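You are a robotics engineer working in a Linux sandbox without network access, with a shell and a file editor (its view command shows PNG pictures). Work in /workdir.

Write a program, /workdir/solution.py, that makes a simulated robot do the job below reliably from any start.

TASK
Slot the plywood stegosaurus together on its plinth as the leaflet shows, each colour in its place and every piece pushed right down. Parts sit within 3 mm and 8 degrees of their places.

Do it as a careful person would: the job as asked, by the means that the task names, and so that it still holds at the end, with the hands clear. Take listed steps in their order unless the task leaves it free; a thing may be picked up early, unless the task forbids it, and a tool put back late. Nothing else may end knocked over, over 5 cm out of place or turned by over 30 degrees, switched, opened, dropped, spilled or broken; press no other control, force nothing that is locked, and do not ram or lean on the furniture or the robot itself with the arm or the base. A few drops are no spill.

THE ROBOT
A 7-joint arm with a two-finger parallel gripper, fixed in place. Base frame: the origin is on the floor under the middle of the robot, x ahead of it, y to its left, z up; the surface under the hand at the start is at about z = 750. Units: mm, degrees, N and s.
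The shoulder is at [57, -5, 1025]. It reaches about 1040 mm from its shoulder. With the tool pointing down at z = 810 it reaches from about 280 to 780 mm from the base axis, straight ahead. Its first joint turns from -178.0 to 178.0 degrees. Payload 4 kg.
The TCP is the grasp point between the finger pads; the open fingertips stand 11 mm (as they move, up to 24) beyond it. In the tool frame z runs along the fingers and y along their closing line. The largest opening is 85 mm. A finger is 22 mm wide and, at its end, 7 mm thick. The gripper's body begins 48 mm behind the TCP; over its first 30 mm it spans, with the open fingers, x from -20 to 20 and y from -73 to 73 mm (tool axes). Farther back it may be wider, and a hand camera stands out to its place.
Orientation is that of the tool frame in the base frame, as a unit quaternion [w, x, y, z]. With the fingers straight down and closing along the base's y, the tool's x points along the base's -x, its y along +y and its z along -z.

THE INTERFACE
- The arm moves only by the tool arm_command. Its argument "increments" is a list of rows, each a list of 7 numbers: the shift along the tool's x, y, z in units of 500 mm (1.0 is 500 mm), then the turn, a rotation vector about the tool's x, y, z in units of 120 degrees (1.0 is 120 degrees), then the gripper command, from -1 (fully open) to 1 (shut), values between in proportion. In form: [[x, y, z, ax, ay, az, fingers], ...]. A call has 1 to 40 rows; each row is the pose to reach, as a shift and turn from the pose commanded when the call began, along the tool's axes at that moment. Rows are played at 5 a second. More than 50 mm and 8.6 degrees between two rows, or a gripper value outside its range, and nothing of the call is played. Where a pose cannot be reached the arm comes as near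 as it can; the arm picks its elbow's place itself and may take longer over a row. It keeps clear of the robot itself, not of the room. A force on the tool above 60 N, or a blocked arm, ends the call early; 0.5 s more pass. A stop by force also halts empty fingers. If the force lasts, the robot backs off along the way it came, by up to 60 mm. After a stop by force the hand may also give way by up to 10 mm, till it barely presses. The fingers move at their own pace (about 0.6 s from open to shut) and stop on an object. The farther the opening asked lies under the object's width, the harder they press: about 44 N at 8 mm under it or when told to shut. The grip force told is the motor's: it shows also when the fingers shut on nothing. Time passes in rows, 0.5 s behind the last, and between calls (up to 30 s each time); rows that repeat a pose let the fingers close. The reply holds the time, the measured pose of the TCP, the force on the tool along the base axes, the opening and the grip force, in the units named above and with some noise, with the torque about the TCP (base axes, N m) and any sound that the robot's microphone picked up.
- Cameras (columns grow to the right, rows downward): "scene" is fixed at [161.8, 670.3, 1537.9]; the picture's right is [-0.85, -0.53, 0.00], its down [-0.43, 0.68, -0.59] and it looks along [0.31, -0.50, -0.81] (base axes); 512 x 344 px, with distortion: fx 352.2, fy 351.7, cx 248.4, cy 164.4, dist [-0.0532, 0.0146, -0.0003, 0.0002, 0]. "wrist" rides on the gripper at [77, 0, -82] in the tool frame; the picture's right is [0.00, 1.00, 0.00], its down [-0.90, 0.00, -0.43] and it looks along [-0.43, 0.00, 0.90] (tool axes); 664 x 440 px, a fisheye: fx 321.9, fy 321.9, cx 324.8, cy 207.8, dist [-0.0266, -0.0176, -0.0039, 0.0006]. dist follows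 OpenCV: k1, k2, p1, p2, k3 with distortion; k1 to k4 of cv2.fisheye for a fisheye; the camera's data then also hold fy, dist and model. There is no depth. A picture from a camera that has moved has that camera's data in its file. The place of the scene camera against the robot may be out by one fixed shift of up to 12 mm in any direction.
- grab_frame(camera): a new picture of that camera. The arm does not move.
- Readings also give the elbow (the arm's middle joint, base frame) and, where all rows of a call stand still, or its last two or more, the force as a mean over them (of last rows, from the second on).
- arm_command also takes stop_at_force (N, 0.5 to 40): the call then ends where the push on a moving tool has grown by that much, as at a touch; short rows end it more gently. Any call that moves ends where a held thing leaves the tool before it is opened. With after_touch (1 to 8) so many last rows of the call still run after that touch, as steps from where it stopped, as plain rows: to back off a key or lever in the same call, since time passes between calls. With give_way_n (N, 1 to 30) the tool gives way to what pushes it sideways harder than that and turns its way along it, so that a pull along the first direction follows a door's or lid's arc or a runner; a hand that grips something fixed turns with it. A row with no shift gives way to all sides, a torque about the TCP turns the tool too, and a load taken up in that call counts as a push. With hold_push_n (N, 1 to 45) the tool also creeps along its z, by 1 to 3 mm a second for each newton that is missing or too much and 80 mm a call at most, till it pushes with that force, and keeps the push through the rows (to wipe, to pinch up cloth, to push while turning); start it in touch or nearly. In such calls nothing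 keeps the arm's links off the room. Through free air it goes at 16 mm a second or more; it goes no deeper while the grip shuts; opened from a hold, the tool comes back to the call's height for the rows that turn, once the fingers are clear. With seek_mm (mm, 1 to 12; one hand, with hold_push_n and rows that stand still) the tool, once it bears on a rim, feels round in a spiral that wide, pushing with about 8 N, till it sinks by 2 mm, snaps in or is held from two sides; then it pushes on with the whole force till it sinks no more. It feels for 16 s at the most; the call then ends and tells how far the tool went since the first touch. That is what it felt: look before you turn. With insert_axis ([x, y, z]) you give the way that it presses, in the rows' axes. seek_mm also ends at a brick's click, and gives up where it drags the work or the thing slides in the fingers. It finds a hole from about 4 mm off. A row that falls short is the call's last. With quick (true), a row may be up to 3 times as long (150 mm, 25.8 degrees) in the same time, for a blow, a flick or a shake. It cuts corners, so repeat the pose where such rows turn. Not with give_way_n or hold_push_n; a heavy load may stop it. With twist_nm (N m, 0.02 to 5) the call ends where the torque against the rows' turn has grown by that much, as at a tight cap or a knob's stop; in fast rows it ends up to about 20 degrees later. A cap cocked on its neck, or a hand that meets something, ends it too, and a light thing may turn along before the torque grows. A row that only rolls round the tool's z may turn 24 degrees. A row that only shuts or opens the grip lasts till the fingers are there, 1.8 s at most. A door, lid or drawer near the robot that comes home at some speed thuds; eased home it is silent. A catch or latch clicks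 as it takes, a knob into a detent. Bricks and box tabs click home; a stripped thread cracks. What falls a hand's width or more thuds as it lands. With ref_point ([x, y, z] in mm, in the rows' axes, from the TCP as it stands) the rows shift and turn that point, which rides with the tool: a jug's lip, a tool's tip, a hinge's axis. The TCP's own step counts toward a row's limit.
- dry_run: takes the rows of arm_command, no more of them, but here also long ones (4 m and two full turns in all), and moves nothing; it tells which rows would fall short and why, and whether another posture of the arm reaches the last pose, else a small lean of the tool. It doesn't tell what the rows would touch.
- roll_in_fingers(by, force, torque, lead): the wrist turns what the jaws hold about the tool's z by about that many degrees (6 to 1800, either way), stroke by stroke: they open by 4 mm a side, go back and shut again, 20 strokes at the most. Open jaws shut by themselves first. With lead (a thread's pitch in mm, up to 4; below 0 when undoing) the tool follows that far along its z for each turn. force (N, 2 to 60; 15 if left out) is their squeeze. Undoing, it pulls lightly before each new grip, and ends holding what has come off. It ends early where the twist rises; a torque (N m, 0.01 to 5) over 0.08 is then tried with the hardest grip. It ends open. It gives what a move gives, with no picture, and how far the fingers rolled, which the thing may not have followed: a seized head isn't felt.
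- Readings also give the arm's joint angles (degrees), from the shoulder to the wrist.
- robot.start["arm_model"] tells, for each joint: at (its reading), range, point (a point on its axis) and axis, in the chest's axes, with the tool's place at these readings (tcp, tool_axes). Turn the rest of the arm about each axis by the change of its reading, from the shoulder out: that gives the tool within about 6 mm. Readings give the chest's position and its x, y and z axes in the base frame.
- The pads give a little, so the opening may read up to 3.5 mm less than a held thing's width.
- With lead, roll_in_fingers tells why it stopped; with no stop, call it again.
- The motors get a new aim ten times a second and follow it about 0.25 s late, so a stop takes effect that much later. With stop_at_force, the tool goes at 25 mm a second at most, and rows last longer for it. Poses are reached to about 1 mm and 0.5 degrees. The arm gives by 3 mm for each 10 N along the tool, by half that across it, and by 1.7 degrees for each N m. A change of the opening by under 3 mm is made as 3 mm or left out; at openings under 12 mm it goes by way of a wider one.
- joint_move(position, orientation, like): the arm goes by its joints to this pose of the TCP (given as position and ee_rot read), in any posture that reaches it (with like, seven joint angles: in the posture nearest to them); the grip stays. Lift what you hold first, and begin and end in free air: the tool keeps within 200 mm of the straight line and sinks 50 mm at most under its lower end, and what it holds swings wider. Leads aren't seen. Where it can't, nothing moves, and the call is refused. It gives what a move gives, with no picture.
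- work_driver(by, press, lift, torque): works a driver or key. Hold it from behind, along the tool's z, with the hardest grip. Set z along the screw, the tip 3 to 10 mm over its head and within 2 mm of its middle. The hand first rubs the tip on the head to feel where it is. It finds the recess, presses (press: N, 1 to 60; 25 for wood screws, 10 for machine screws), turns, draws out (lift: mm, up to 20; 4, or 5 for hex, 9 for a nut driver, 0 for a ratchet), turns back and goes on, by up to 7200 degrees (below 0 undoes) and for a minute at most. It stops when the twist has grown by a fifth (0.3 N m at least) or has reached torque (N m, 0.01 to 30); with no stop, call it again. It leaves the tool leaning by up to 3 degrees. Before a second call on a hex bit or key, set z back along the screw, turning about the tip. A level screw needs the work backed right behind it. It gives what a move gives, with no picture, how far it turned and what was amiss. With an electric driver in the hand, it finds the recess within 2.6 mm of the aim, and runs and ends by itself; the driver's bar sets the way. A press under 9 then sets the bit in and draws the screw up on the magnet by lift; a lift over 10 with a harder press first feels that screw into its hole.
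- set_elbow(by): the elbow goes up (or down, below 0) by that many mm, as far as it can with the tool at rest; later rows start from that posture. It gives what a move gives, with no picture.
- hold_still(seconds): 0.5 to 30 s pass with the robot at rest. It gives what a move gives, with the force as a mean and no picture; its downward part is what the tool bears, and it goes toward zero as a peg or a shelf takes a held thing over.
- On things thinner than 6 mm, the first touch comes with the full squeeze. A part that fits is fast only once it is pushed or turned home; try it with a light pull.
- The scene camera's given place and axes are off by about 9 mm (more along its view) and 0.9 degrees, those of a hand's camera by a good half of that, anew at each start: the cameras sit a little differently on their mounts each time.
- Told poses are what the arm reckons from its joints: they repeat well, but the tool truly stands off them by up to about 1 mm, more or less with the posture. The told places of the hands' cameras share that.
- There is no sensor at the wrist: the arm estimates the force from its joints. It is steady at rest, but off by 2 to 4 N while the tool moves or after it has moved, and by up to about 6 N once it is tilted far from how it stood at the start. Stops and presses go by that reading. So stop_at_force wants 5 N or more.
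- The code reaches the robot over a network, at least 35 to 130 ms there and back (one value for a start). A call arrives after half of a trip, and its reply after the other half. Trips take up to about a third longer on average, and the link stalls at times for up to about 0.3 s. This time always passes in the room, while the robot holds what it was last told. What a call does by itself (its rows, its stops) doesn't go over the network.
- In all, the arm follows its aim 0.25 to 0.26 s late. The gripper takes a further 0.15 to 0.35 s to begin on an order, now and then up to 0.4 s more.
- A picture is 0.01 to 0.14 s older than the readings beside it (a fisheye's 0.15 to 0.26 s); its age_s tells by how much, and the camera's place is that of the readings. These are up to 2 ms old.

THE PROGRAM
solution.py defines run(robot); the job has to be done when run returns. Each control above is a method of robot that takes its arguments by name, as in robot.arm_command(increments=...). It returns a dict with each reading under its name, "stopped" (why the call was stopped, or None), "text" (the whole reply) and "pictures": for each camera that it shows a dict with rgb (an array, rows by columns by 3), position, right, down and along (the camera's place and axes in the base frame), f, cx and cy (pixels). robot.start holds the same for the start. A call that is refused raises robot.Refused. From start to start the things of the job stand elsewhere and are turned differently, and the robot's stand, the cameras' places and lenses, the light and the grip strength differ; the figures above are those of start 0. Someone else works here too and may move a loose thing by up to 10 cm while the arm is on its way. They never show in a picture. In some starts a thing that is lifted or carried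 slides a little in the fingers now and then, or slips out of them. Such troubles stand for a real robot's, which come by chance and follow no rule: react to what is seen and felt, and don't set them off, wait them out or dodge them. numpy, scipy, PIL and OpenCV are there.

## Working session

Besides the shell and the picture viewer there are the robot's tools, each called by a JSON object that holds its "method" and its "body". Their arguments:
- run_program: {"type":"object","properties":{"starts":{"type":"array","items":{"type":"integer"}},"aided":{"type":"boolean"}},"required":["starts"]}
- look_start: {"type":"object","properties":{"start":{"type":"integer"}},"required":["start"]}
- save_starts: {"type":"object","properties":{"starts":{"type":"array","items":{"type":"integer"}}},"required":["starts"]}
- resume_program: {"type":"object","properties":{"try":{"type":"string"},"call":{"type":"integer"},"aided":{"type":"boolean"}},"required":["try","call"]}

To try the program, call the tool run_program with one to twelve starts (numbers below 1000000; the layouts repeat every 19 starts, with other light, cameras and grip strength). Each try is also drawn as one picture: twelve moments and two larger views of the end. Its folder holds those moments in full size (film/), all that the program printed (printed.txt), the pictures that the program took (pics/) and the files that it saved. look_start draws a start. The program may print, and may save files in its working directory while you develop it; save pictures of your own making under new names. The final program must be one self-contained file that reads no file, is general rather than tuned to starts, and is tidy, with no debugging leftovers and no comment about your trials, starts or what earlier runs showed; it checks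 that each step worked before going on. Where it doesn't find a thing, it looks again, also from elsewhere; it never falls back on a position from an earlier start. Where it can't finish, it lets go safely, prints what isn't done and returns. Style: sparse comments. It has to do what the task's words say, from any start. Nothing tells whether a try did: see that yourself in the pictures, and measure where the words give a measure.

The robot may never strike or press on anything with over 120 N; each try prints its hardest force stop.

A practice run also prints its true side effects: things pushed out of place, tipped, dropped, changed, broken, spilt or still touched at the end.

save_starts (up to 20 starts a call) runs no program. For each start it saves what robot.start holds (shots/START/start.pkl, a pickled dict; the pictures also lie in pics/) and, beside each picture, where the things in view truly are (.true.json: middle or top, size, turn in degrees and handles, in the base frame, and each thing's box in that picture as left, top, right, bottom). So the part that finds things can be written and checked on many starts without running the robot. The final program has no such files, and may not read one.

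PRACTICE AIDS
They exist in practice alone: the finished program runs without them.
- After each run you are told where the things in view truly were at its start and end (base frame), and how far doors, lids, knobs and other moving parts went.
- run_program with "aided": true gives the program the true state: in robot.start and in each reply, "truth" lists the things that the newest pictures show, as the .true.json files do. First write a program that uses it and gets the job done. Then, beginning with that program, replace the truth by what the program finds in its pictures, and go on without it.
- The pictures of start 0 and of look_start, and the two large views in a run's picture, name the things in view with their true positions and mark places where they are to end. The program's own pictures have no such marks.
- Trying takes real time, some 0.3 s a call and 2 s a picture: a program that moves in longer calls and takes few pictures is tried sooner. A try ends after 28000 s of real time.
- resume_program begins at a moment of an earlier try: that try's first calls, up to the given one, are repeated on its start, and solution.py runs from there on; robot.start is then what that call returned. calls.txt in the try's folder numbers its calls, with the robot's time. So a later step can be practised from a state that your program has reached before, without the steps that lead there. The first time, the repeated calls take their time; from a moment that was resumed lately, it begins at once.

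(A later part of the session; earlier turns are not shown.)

View /workdir/v/all_wrist.png

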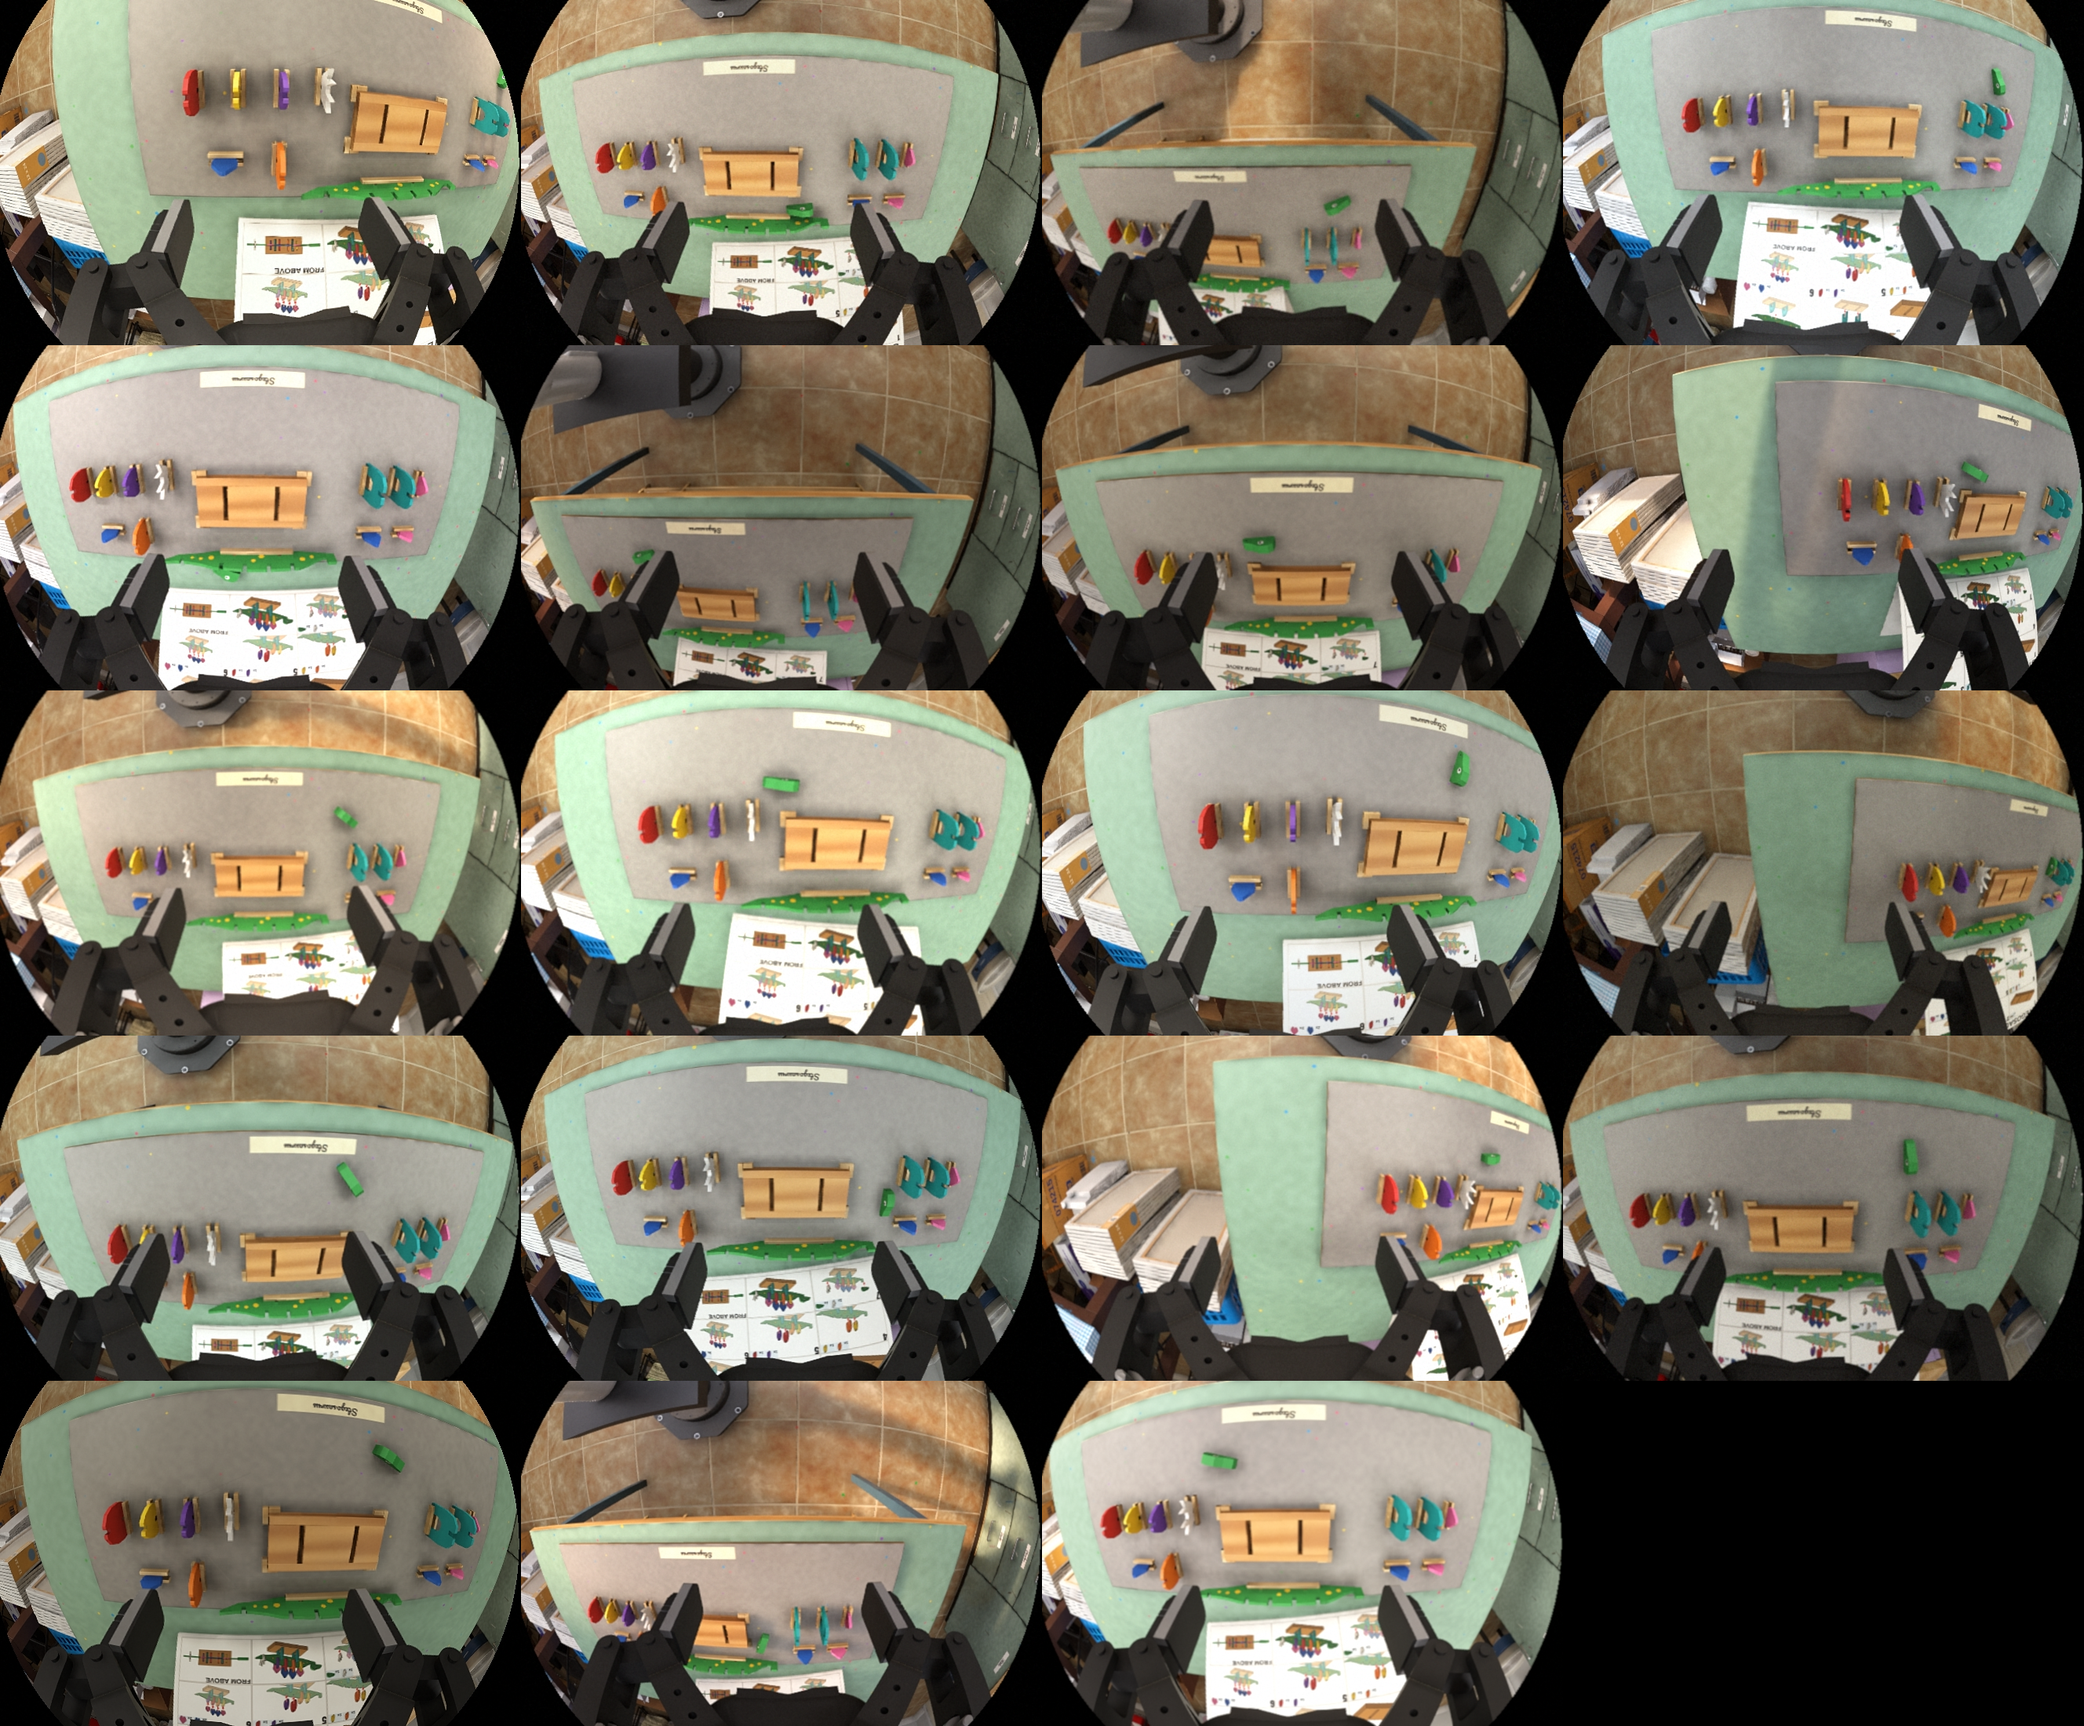

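```bash
cd /workdir; python3 -c "
import json,numpy as np
for s in range(19):
    T=json.load(open(f'shots/{s}/pics/000_scene.true.json'))['things']+json.load(open(f'shots/{s}/pics/000_wrist.true.json'))['things']
    U={}
    for t in T: U[(t['name'],tuple(t['centre']))]=t
    T=list(U.values())
    b=[t for t in T if t['name']=='dinosaur plinth'][0]
    a=np.radians(b['yaw']+90);R=np.array([[np.cos(a),-np.sin(a)],[np.sin(a),np.cos(a)]])
    print(s,'plinth',b['centre'],b['yaw'],b['foot_top_z'],len(T))
    o=''
    for t in T:
        p=R.T@(np.array(t['centre'][:2])-b['centre'][:2])
        if s<2 or t['name'] in('dinosaur head','dinosaur leaflet','dinosaur body') or not ('piece' in t['name'] or 'plate' in t['name'] or 'dinosaur' in t['name']): o+=f\" {t['name'].replace('dinosaur ','')[:4]}({p[0]:.0f},{p[1]:.0f},{t['centre'][2]-b['centre'][2]:.0f},{t['yaw']:.0f},{t['tilt']})\"
        if s==0: ref={} if t is T[0] else ref; ref[(t['name'],round(p[0]),round(p[1]))]=t['yaw']
        elif (t['name'],round(p[0]),round(p[1])) not in ref and t['name'] not in ('dinosaur head','dinosaur leaflet'): o+=' DIFF '+str(t)
    print(o)
"
```

```text
0 plinth [520.0, 245.0, 768.0] -90.0 [759.0, 777.0] 16
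 leg (-40,190,27,0,0) leg (-40,245,27,0,0) body(105,-3,17,-90,0) rib (-40,-245,19,0,0) rib (60,-190,23,0,0) rib (-40,-300,23,0,0) rib (-40,-190,19,0,0) back(-40,300,12,0,0) back(60,215,17,-90,0) back(60,-265,17,-90,0) back(60,295,12,-90,0) head(-135,292,4,-29,0) tail(-45,-135,18,0,0) plin(0,0,0,-90,0) boar(-40,0,-8,-90,0) leaf(282,-46,115,-93,0)
1 plinth [620.0, 195.0, 768.0] -90.0 [759.0, 777.0] 15
 leg (-40,190,27,0,0) leg (-40,245,27,0,0) body(105,-3,17,-90,0) rib (-40,-245,19,0,0) rib (60,-190,23,0,0) rib (-40,-300,23,0,0) rib (-40,-190,19,0,0) back(-40,300,12,0,0) back(60,215,17,-90,0) back(60,-265,17,-90,0) back(60,295,12,-90,0) head(79,93,4,96,0) tail(-45,-135,18,0,0) boar(-40,0,-8,-90,0) plin(0,0,0,-90,0)Traceback (most recent call last):
  File "<string>", line 8, in <module>
    b=[t for t in T if t['name']=='dinosaur plinth'][0]
      ~~~~~~~~~~~~~~~~~~~~~~~~~~~~~~~~~~~~~~~~~~~~~~^^^
IndexError: list index out of range
```

```bash
cd /workdir; python3 -c "
import json,numpy as np
for s in range(19):
    T=json.load(open(f'shots/{s}/pics/000_scene.true.json'))['things']+json.load(open(f'shots/{s}/pics/000_wrist.true.json'))['things']
    U={}
    for t in T: U[(t['name'],tuple(t['centre']))]=t
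    T=list(U.values())
    b=[t for t in T if t['name']=='dinosaur body'][0]
    c=np.array(b['centre'])-[105,-3,17]
    print(s,'plinth',c,b['yaw'],b['foot_top_z'],len(T),end='')
    o=''
    for t in T:
        p=(np.array(t['centre'][:2])-c[:2])
        if t['name'] in('dinosaur head','dinosaur leaflet') or not ('piece' in t['name'] or 'plate' in t['name'] or 'dinosaur' in t['name']): o+=f\" {t['name'].replace('dinosaur ','')[:4]}({p[0]:.0f},{p[1]:.0f},{t['centre'][2]-c[2]:.0f},{t['yaw']:.0f},{t['tilt']})\"
        if s==0: ref={} if t is T[0] else ref; ref[(t['name'],round(p[0]),round(p[1]))]=t['yaw']
        elif (t['name'],round(p[0]),round(p[1])) not in ref and t['name'] not in ('dinosaur head','dinosaur leaflet'): o+=' DIFF '+str(t)
    print(o)
"
```

```text
0 plinth [520. 245. 768.] -90.0 [759.0, 811.0] 16 head(-135,292,4,-29,0) leaf(282,-46,115,-93,0)
1 plinth [620. 195. 768.] -90.0 [759.0, 811.0] 15 head(79,93,4,96,0)
2 plinth [620. 195. 768.] -90.0 [759.0, 811.0] 13 head(-132,250,4,-66,0)
3 plinth [520. 245. 768.] -90.0 [759.0, 811.0] 16 head(-117,263,4,17,0) leaf(266,-26,115,-94,0)
4 plinth [570. 245. 768.] -90.0 [759.0, 811.0] 16 head(157,-50,-11,71,90) leaf(304,25,115,-89,0)
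5 plinth [570. 245. 768.] -90.0 [759.0, 811.0] 13 head(-127,-142,4,-77,0)
6 plinth [570. 295. 768.] -90.0 [759.0, 811.0] 15 head(-94,-69,4,96,0)
7 plinth [570. 295. 768.] -90.0 [759.0, 811.0] 15 head(-86,-74,4,72,0)
8 plinth [570. 245. 768.] -90.0 [759.0, 811.0] 15 head(-123,163,4,-124,0)
9 plinth [570. 245. 768.] -90.0 [759.0, 811.0] 16 head(-95,-94,4,85,0) leaf(279,12,115,-98,0)
10 plinth [570. 245. 768.] -90.0 [759.0, 811.0] 16 head(-129,58,4,-16,0) leaf(287,0,115,-89,0)
11 plinth [620. 145. 768.] -90.0 [759.0, 811.0] 13 head(-47,163,4,176,0)
12 plinth [570. 345. 768.] -90.0 [759.0, 811.0] 15 head(-144,69,4,39,0)
13 plinth [570. 145. 768.] -90.0 [759.0, 811.0] 16 head(22,165,4,-179,0) leaf(278,-17,115,-81,0)
14 plinth [570. 145. 768.] -90.0 [759.0, 811.0] 13 head(-110,-65,4,-85,0)
15 plinth [620. 245. 768.] -90.0 [759.0, 811.0] 16 head(-128,168,4,7,0) leaf(250,26,115,-91,0)
16 plinth [620. 145. 768.] -90.0 [759.0, 811.0] 16 head(-128,84,4,-114,0) leaf(294,-42,115,-90,0)
17 plinth [620. 195. 768.] -90.0 [759.0, 811.0] 14 head(33,119,4,-19,0)
18 plinth [570. 145. 768.] -90.0 [759.0, 811.0] 16 head(-123,-80,4,-107,0) leaf(279,62,115,-83,0)
```

{"method": "look_start", "body": {"start": 4}}

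```text
time_s: 0.0
position: [483.3, 248.5, 1052.8]
ee_rot: [0.0, 0.001, 1.0, 0.0]
contact_force: [0.0, 0.0, 0.0]
torque: [0.0, 0.0, 0.0]
opening: 85.3
finger_force: 0.0
joint angles: [16.1, 27.3, -24.0, 71.9, 10.8, 82.9, 140.9]
elbow: [244.9, 46.9, 1400.0]
chest position: [-0.0, -0.2, 1024.9]
chest axes: [[1.0, -0.0002, 0.0], [0.0002, 1.0, 0.0], [0.0, 0.0, 1.0]]
pictures: runs/002_start4/pics/000_scene.png, runs/002_start4/pics/000_wrist.png
```

```bash
cd /workdir; python3 -c "
import pickle,cv2,numpy as np
d=pickle.load(open('shots/4/start.pkl','rb'))
v=d['pictures']['wrist']
cv2.imwrite('v/a.png',cv2.resize(v['rgb'][130:440,150:500,::-1],None,fx=4,fy=4,interpolation=cv2.INTER_CUBIC))
"; ls -R runs; grep -o '{"name": "dinosaur head[^}]*}' shots/4/pics/*.true.json
```

```text
runs:
002_start4

runs/002_start4:
pics

runs/002_start4/pics:
000_scene.json
000_scene.png
000_wrist.json
000_wrist.png
shots/4/pics/000_scene.true.json:{"name": "dinosaur head", "centre": [727.0, 195.0, 757.0], "size": [53.0, 15.0, 26.0], "yaw": 71.0, "tilt": 90, "foot_top_z": [750.0, 765.0], "box": [202, 157, 217, 166]}
shots/4/pics/000_wrist.true.json:{"name": "dinosaur head", "centre": [727.0, 195.0, 757.0], "size": [53.0, 15.0, 26.0], "yaw": 71.0, "tilt": 90, "foot_top_z": [750.0, 765.0], "box": [270, 280, 307, 302]}
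```

View /workdir/v/a.png

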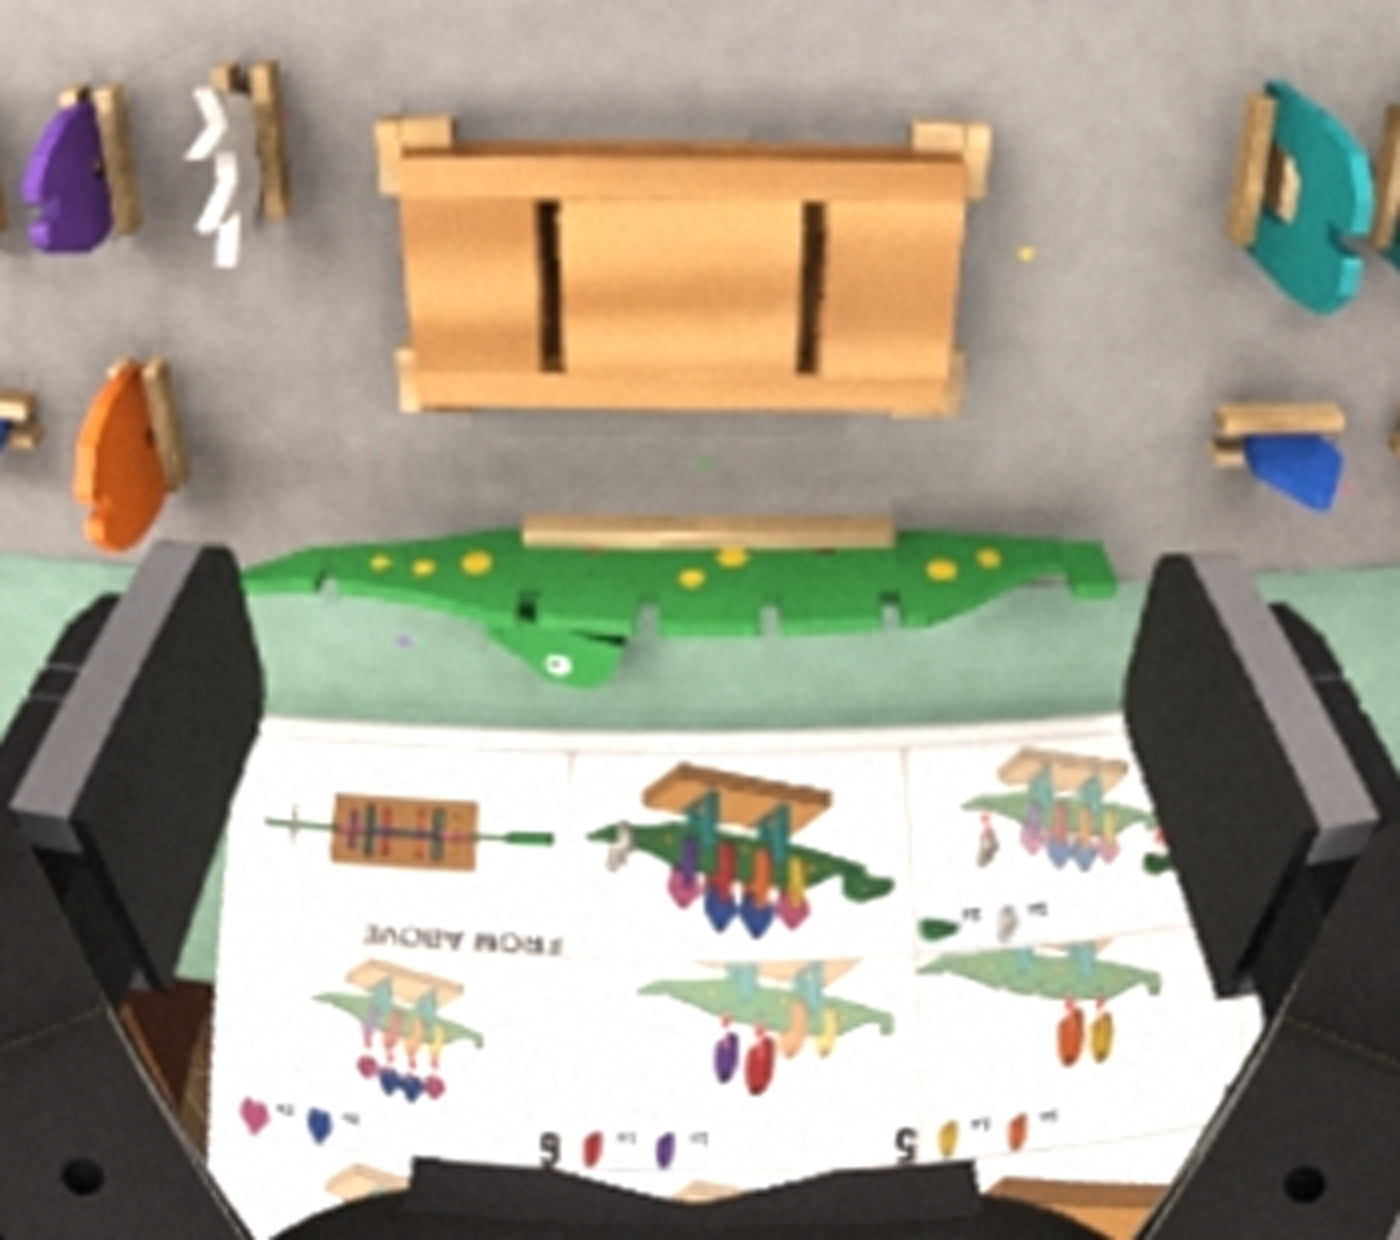

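View /workdir/runs/002_start4/pics/000_wrist.png

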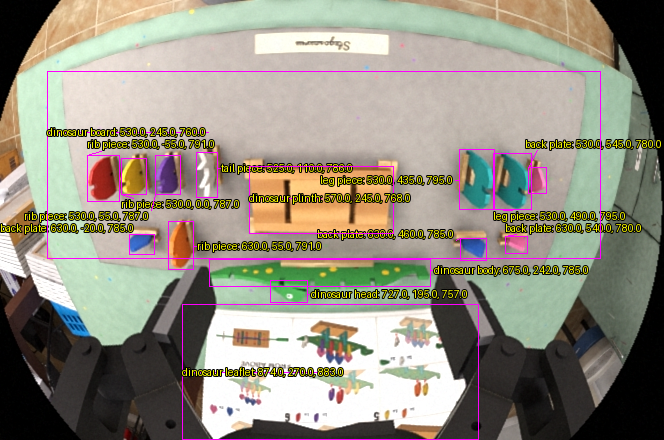

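```bash
mkdir -p /workdir/dev; cd /workdir; cat > dev/mini.py <<'EOF'
import numpy as np, pickle, time
from scipy.spatial.transform import Rotation as Rot
DOWN = np.diag([-1.0, 1.0, -1.0])
def rz(a): return Rot.from_euler('z', a, degrees=True).as_matrix()
def ry(a): return Rot.from_euler('y', a, degrees=True).as_matrix()
def rx(a): return Rot.from_euler('x', a, degrees=True).as_matrix()
def pose_of(r):
    q = r['ee_rot']
    return np.array(r['position'], float), Rot.from_quat([q[1], q[2], q[3], q[0]]).as_matrix()
class Arm:
    def __init__(s, robot):
        s.robot = robot; s.last = robot.start
        s.p, s.R = pose_of(s.last); s.g = -1.0; s.n = 0; s.log = []
    def go(s, p=None, R=None, g=None, step=40, hold=0, **kw):
        p = s.p if p is None else np.array(p, float); R = s.R if R is None else R
        if g is not None: s.g = 1 - 2 * g / 85
        d = s.R.T @ (p - s.p); w = Rot.from_matrix(s.R.T @ R).as_rotvec(degrees=True)
        n = max(1, int(np.ceil(max(np.linalg.norm(d) / step, np.linalg.norm(w) / 8))))
        rows = [list(d * k / n / 500) + list(w * k / n / 120) + [s.g] for k in range(1, n + 1)]
        rows += [rows[-1]] * hold
        r = s.last = s.robot.arm_command(increments=[[float(v) for v in x] for x in rows], **kw)
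        pm, Rm = pose_of(r)
        print('go', np.round(p, 1), 'err', np.round(pm - p, 2), np.round(Rot.from_matrix(Rm @ R.T).as_rotvec(degrees=True), 2), r['stopped'], r['contact_force'], r['opening'], r['finger_force'], 't', r['time_s'], list(r['pictures']))
        s.p, s.R = (pm, Rm) if r['stopped'] else (p, R)
        return r
    def shot(s, name, cam='wrist'):
        r = s.robot.grab_frame(camera=cam)
        pickle.dump(r, open(f'{name}.pkl', 'wb'))
        return r
    def cam_at(s, target, dist, R):
        ax = R @ np.array([-0.43, 0, 0.9]); 
        return np.array(target) - ax * dist - R @ np.array([77, 0, -82.])
EOF
cat dev/mini.py > solution.py; cat >> solution.py <<'EOF'
def run(robot):
    a = Arm(robot)
    P = np.array([520, 245, 759.])
    r = a.go([520, 245, 1000], DOWN); print(r['text'])
    r = a.shot('top'); print(r['text']); print(r.keys())
    R = ry(-25) @ DOWN
    a.go(a.cam_at([802, 199, 883], 260, R), R, hold=1); a.shot('leaf0')
    a.go(a.cam_at([770, 199, 830], 170, R), R, hold=1); a.shot('leaf1')
    a.go(a.cam_at([770, 100, 830], 170, R), R, hold=1); a.shot('leaf2')
    a.go([520, 245, 950], DOWN)
    for i, (x, y, yaw) in enumerate([(540,245,0),(620,330,0),(620,245,0),(620,150,0),(590,20,0),(490,80,0),(490,-30,0),(490,80,90),(490,-50,90),(520,245,90),(490,430,90),(490,540,90),(590,500,0),(490,500,0),(400,537,0),(400,537,60)]):
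        R = rz(yaw) @ DOWN
        a.go([x, y, 870], R, hold=1); a.shot(f'v{i}')
    a.go([400, 500, 1000], DOWN)
EOF
```

```text
(no output)
```

{"method": "run_program", "body": {"starts": [0], "aided": true}}

```text
start 0: the program ran to its end; ended at 44 s after 42 calls; force stops 0; side effects: none; picture: runs/003_start0/film.png
truly, at the start (base frame, mm): leg piece middle [480.0, 435.0, 795.0], turned 0.0 degrees; leg piece middle [480.0, 490.0, 795.0], turned 0.0 degrees; dinosaur body middle [625.0, 242.0, 785.0], turned -90.0 degrees; rib piece middle [480.0, 0.0, 787.0], turned 0.0 degrees; rib piece middle [580.0, 55.0, 791.0], turned 0.0 degrees; rib piece middle [480.0, -55.0, 791.0], turned 0.0 degrees; rib piece middle [480.0, 55.0, 787.0], turned 0.0 degrees; back plate middle [480.0, 545.0, 780.0], turned 0.0 degrees; back plate middle [580.0, 460.0, 785.0], turned -90.0 degrees; back plate middle [580.0, -20.0, 785.0], turned -90.0 degrees; back plate middle [580.0, 540.0, 780.0], turned -90.0 degrees; dinosaur head middle [385.0, 537.0, 772.0], turned -29.0 degrees; tail piece middle [475.0, 110.0, 786.0], turned 0.0 degrees; dinosaur plinth middle [520.0, 245.0, 768.0], turned -90.0 degrees; dinosaur board middle [480.0, 245.0, 760.0], turned -90.0 degrees; dinosaur leaflet middle [802.0, 199.0, 883.0], turned -93.0 degrees
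truly, at the end (base frame, mm): leg piece middle [480.0, 435.0, 795.0], turned 0.0 degrees; leg piece middle [480.0, 490.0, 795.0], turned 0.0 degrees; dinosaur body middle [625.0, 242.0, 785.0], turned -90.0 degrees; rib piece middle [480.0, 0.0, 787.0], turned 0.0 degrees; rib piece middle [580.0, 55.0, 791.0], turned 0.0 degrees; rib piece middle [480.0, -55.0, 791.0], turned 0.0 degrees; rib piece middle [480.0, 55.0, 787.0], turned 0.0 degrees; back plate middle [480.0, 545.0, 780.0], turned 0.0 degrees; back plate middle [580.0, 460.0, 785.0], turned -90.0 degrees; back plate middle [580.0, -20.0, 785.0], turned -90.0 degrees; back plate middle [580.0, 540.0, 780.0], turned -90.0 degrees; dinosaur head middle [385.0, 537.0, 772.0], turned -29.0 degrees; tail piece middle [475.0, 110.0, 786.0], turned 0.0 degrees; dinosaur plinth middle [520.0, 245.0, 768.0], turned -90.0 degrees; dinosaur board middle [480.0, 245.0, 760.0], turned -90.0 degrees; dinosaur leaflet middle [802.0, 199.0, 883.0], turned -93.0 degrees
.0, 7.0, 1353.1]
joints allow a turn about the tool's z of: [360.0, -60.0]
chest position: [0.0, -0.1, 1024.6]
chest axes: [[1.0, 0.0001, -0.0001], [-0.0001, 1.0, 0.0], [0.0001, 0.0, 1.0]]
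taken
dict_keys(['stopped', 'text', 'taken', 'truth', 'pictures'])
go [ 706.2  199.  1006.1] err [ 0.08 -0.1   0.05] [-0.02  0.18  0.11] None [-0.4, 1.2, -1.4] 85.3 0.1 t 3.7 []
go [743.5 199.  896. ] err [-0.23  0.1  -0.4 ] [-0.02  0.18  0.11] None [0.3, 0.5, -2.3] 85.3 0.1 t 5.2 []
go [743.5 100.  896. ] err [-0.13 -0.3  -0.3 ] [-0.11  0.04 -0.02] None [-0.5, -1.4, -2.0] 85.3 0.0 t 6.8 []
go [520. 245. 950.] err [ 0.8  0.2 -0.5] [ 0.   -0.23  0.  ] None [0.5, 0.6, -0.7] 85.3 0.0 t 9.7 []
go [540. 245. 870.] err [0.3 0.  0.1] [ 0.   -0.23  0.  ] None [-0.9, -1.1, -1.4] 85.3 0.1 t 11.8 []
go [620. 330. 870.] err [-0.2  0.8 -0.3] [-0.11 -0.11  0.  ] None [0.4, 0.5, -1.1] 85.3 0.0 t 13.3 []
go [620. 245. 870.] err [ 0.  -0.7 -0.9] [-0.11  0.11  0.  ] None [0.7, -1.9, -1.7] 85.3 0.0 t 15.6 []
go [620. 150. 870.] err [-0.2 -0.4 -0.4] [0.   0.11 0.  ] None [0.7, -0.1, -0.9] 85.3 0.1 t 17.2 []
go [590.  20. 870.] err [ 0.  -0.2 -0.8] [0.   0.11 0.  ] None [2.8, -0.6, -1.2] 85.3 0.1 t 19.1 []
go [490.  80. 870.] err [-0.1 -0.5 -0.6] [-0.11  0.    0.  ] None [2.9, -1.1, -0.3] 85.3 0.1 t 20.6 []
go [490. -30. 870.] err [ 0.2  0.8 -0.3] [-0.11  0.11  0.  ] None [1.7, 0.2, 0.4] 85.3 0.0 t 22.8 []
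go [490.  80. 870.] err [ -0.1 -21.9  -0.6] [  0.08  -0.08 -18.48] None [2.6, -0.1, 0.1] 85.3 0.0 t 26.0 []
go [490. -50. 870.] err [-9.5 88.7 -0.6] [ -0.08  -0.08 -18.96] None [1.5, 0.1, -0.8] 85.3 0.0 t 26.9 []
go [520. 245. 870.] err [ 16.8 -84.7   0.2] [ -0.08   0.08 -18.96] None [1.2, -0.1, -0.7] 85.3 0.2 t 29.1 []
go [490. 430. 870.] err [  63.8 -158.9   -0.6] [ -0.16  -0.16 -19.38] None [1.3, -0.7, 1.3] 85.3 0.0 t 30.6 []
go [490. 540. 870.] err [  66.1 -260.6   -1.9] [ -0.16  -0.16 -19.79] None [1.4, -1.2, -0.2] 85.3 0.0 t 32.6 []
go [590. 500. 870.] err [  46.9 -292.5   -0.3] [ -0.35  -0.35 -19.92] None [0.6, 0.9, -0.7] 85.3 0.1 t 35.9 []
go [490. 500. 870.] err [  53.2 -258.7   -1.1] [ -0.35  -0.46 -19.92] None [1.6, -1.5, -1.3] 85.3 0.1 t 37.4 []
go [400. 537. 870.] err [  70.7 -229.8   -2.1] [ -0.23  -0.23 -19.92] None [0.2, -0.4, -2.6] 85.3 0.1 t 38.9 []
go [400. 537. 870.] err [  70.9 -229.4   -2. ] [ -0.08  -0.31 -19.76] None [2.0, 0.0, -0.4] 85.3 0.0 t 41.4 []
go [ 400.  500. 1000.] err [  57.3 -227.3   -1.4] [ -0.12  -0.35 -20.04] None [1.1, -0.3, -1.4] 85.3 0.0 t 43.7 []
```

```bash
cd /workdir; head -40 runs/003_start0/printed.txt | cut -c1-300; ls runs/003_start0 runs/003_start0/*/ | head -100 | tr '\n' ' '; head -5 runs/003_start0/calls.txt | cut -c1-300
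```

```text
go [ 520.  245. 1000.] err [ 0.1  0.8 -0.6] [-0.23  0.11 -0.11] None [1.6, -0.8, -1.0] 85.3 0.1 t 1.8 []
time_s: 1.8
position: [520.1, 245.8, 999.4]
ee_rot: [-0.001, 0.001, 1.0, -0.002]
contact_force: [1.6, -0.8, -1.0]
torque: [0.19, 0.18, 0.01]
opening: 85.3
finger_force: 0.1
joint angles: [3.1, 39.3, -48.9, 71.7, 28.9, 81.5, 130.5]
elbow: [323.0, 7.0, 1353.1]
joints allow a turn about the tool's z of: [360.0, -60.0]
chest position: [0.0, -0.1, 1024.6]
chest axes: [[1.0, 0.0001, -0.0001], [-0.0001, 1.0, 0.0], [0.0001, 0.0, 1.0]]
taken
dict_keys(['stopped', 'text', 'taken', 'truth', 'pictures'])
go [ 706.2  199.  1006.1] err [ 0.08 -0.1   0.05] [-0.02  0.18  0.11] None [-0.4, 1.2, -1.4] 85.3 0.1 t 3.7 []
go [743.5 199.  896. ] err [-0.23  0.1  -0.4 ] [-0.02  0.18  0.11] None [0.3, 0.5, -2.3] 85.3 0.1 t 5.2 []
go [743.5 100.  896. ] err [-0.13 -0.3  -0.3 ] [-0.11  0.04 -0.02] None [-0.5, -1.4, -2.0] 85.3 0.0 t 6.8 []
go [520. 245. 950.] err [ 0.8  0.2 -0.5] [ 0.   -0.23  0.  ] None [0.5, 0.6, -0.7] 85.3 0.0 t 9.7 []
go [540. 245. 870.] err [0.3 0.  0.1] [ 0.   -0.23  0.  ] None [-0.9, -1.1, -1.4] 85.3 0.1 t 11.8 []
go [620. 330. 870.] err [-0.2  0.8 -0.3] [-0.11 -0.11  0.  ] None [0.4, 0.5, -1.1] 85.3 0.0 t 13.3 []
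go [620. 245. 870.] err [ 0.  -0.7 -0.9] [-0.11  0.11  0.  ] None [0.7, -1.9, -1.7] 85.3 0.0 t 15.6 []
go [620. 150. 870.] err [-0.2 -0.4 -0.4] [0.   0.11 0.  ] None [0.7, -0.1, -0.9] 85.3 0.1 t 17.2 []
go [590.  20. 870.] err [ 0.  -0.2 -0.8] [0.   0.11 0.  ] None [2.8, -0.6, -1.2] 85.3 0.1 t 19.1 []
go [490.  80. 870.] err [-0.1 -0.5 -0.6] [-0.11  0.    0.  ] None [2.9, -1.1, -0.3] 85.3 0.1 t 20.6 []
go [490. -30. 870.] err [ 0.2  0.8 -0.3] [-0.11  0.11  0.  ] None [1.7, 0.2, 0.4] 85.3 0.0 t 22.8 []
go [490.  80. 870.] err [ -0.1 -21.9  -0.6] [  0.08  -0.08 -18.48] None [2.6, -0.1, 0.1] 85.3 0.0 t 26.0 []
go [490. -50. 870.] err [-9.5 88.7 -0.6] [ -0.08  -0.08 -18.96] None [1.5, 0.1, -0.8] 85.3 0.0 t 26.9 []
go [520. 245. 870.] err [ 16.8 -84.7   0.2] [ -0.08   0.08 -18.96] None [1.2, -0.1, -0.7] 85.3 0.2 t 29.1 []
go [490. 430. 870.] err [  63.8 -158.9   -0.6] [ -0.16  -0.16 -19.38] None [1.3, -0.7, 1.3] 85.3 0.0 t 30.6 []
go [490. 540. 870.] err [  66.1 -260.6   -1.9] [ -0.16  -0.16 -19.79] None [1.4, -1.2, -0.2] 85.3 0.0 t 32.6 []
go [590. 500. 870.] err [  46.9 -292.5   -0.3] [ -0.35  -0.35 -19.92] None [0.6, 0.9, -0.7] 85.3 0.1 t 35.9 []
go [490. 500. 870.] err [  53.2 -258.7   -1.1] [ -0.35  -0.46 -19.92] None [1.6, -1.5, -1.3] 85.3 0.1 t 37.4 []
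go [400. 537. 870.] err [  70.7 -229.8   -2.1] [ -0.23  -0.23 -19.92] None [0.2, -0.4, -2.6] 85.3 0.1 t 38.9 []
go [400. 537. 870.] err [  70.9 -229.4   -2. ] [ -0.08  -0.31 -19.76] None [2.0, 0.0, -0.4] 85.3 0.0 t 41.4 []
go [ 400.  500. 1000.] err [  57.3 -227.3   -1.4] [ -0.12  -0.35 -20.04] None [1.1, -0.3, -1.4] 85.3 0.0 t 43.7 []
runs/003_start0: calls.txt film film.png leaf0.pkl leaf1.pkl leaf2.pkl pics printed.txt solution.py top.pkl v0.pkl v1.pkl v10.pkl v11.pkl v12.pkl v13.pkl v14.pkl v15.pkl v2.pkl v3.pkl v4.pkl v5.pkl v6.pkl v7.pkl v8.pkl v9.pkl  runs/003_start0/film/: 00_0s.png 01_5s.png 02_5s.png 03_12s.png 04_17s.png 05_23s.png 06_23s.png 07_29s.png 08_36s.png 09_41s.png 10_41s.png 11_44s.png  runs/003_start0/pics/: 000_scene.json 000_scene.png 000_wrist.json 000_wrist.png 002_wrist.json 002_wrist.png 004_wrist.json 004_wrist.png 007_wrist.json 007_wrist.png 009_wrist.json 009_wrist.png 013_wrist.json 013_wrist.png 015_wrist.json 015_wrist.png 017_wrist.json 017_wrist.png 020_wrist.json 020_wrist.png 022_wrist.json 022_wrist.png 024_wrist.json 024_wrist.png 027_wrist.json 027_wrist.png 029_wrist.json 029_wrist.png 031_wrist.json 031_wrist.png 034_wrist.json 034_wrist.png 036_wrist.json 036_wrist.png 038_wrist.json 038_wrist.png 041_wrist.json 041_wrist.png 043_wrist.json 043_wrist.png 045_wrist.json 045_wrist.png 048_wrist.json 048_wrist.png 1 1.8 s arm_command
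2 1.9 s grab_frame
3 3.7 s arm_command
4 3.8 s grab_frame
5 5.2 s arm_command
```

```bash
cd /workdir; cat > dev/show.py <<'EOF'
import sys,pickle,cv2,numpy as np
def load(f):
    r=pickle.load(open(f,'rb')); return r
def img(f,cam='wrist'):
    return np.ascontiguousarray(load(f)['pictures'][cam]['rgb'][...,::-1])
def grid(ims,n):
    ims=list(ims)
    while len(ims)%n: ims.append(ims[0]*0)
    return np.vstack([np.hstack(ims[i:i+n]) for i in range(0,len(ims),n)])
def up(im,k): return cv2.resize(im,None,fx=k,fy=k,interpolation=cv2.INTER_CUBIC)
EOF
python3 -c "
from dev.show import *
d='runs/003_start0/'
cv2.imwrite('v/a.png',grid([up(img(d+f'leaf{i}.pkl')[::-1,::-1][60:,60:600],1.8) for i in range(2)],2))
cv2.imwrite('v/b.png',grid([img(d+f'v{i}.pkl')[:330] for i in (0,1,2,3,4,5,6,7,9)],3))
print(load(d+'v0.pkl')['truth'][0])
"
```

```text
{'name': 'leg piece', 'centre': [480.0, 435.0, 795.0], 'size': [58.0, 6.0, 72.0], 'yaw': 0.0, 'tilt': 0, 'foot_top_z': [759.0, 831.0]}
```

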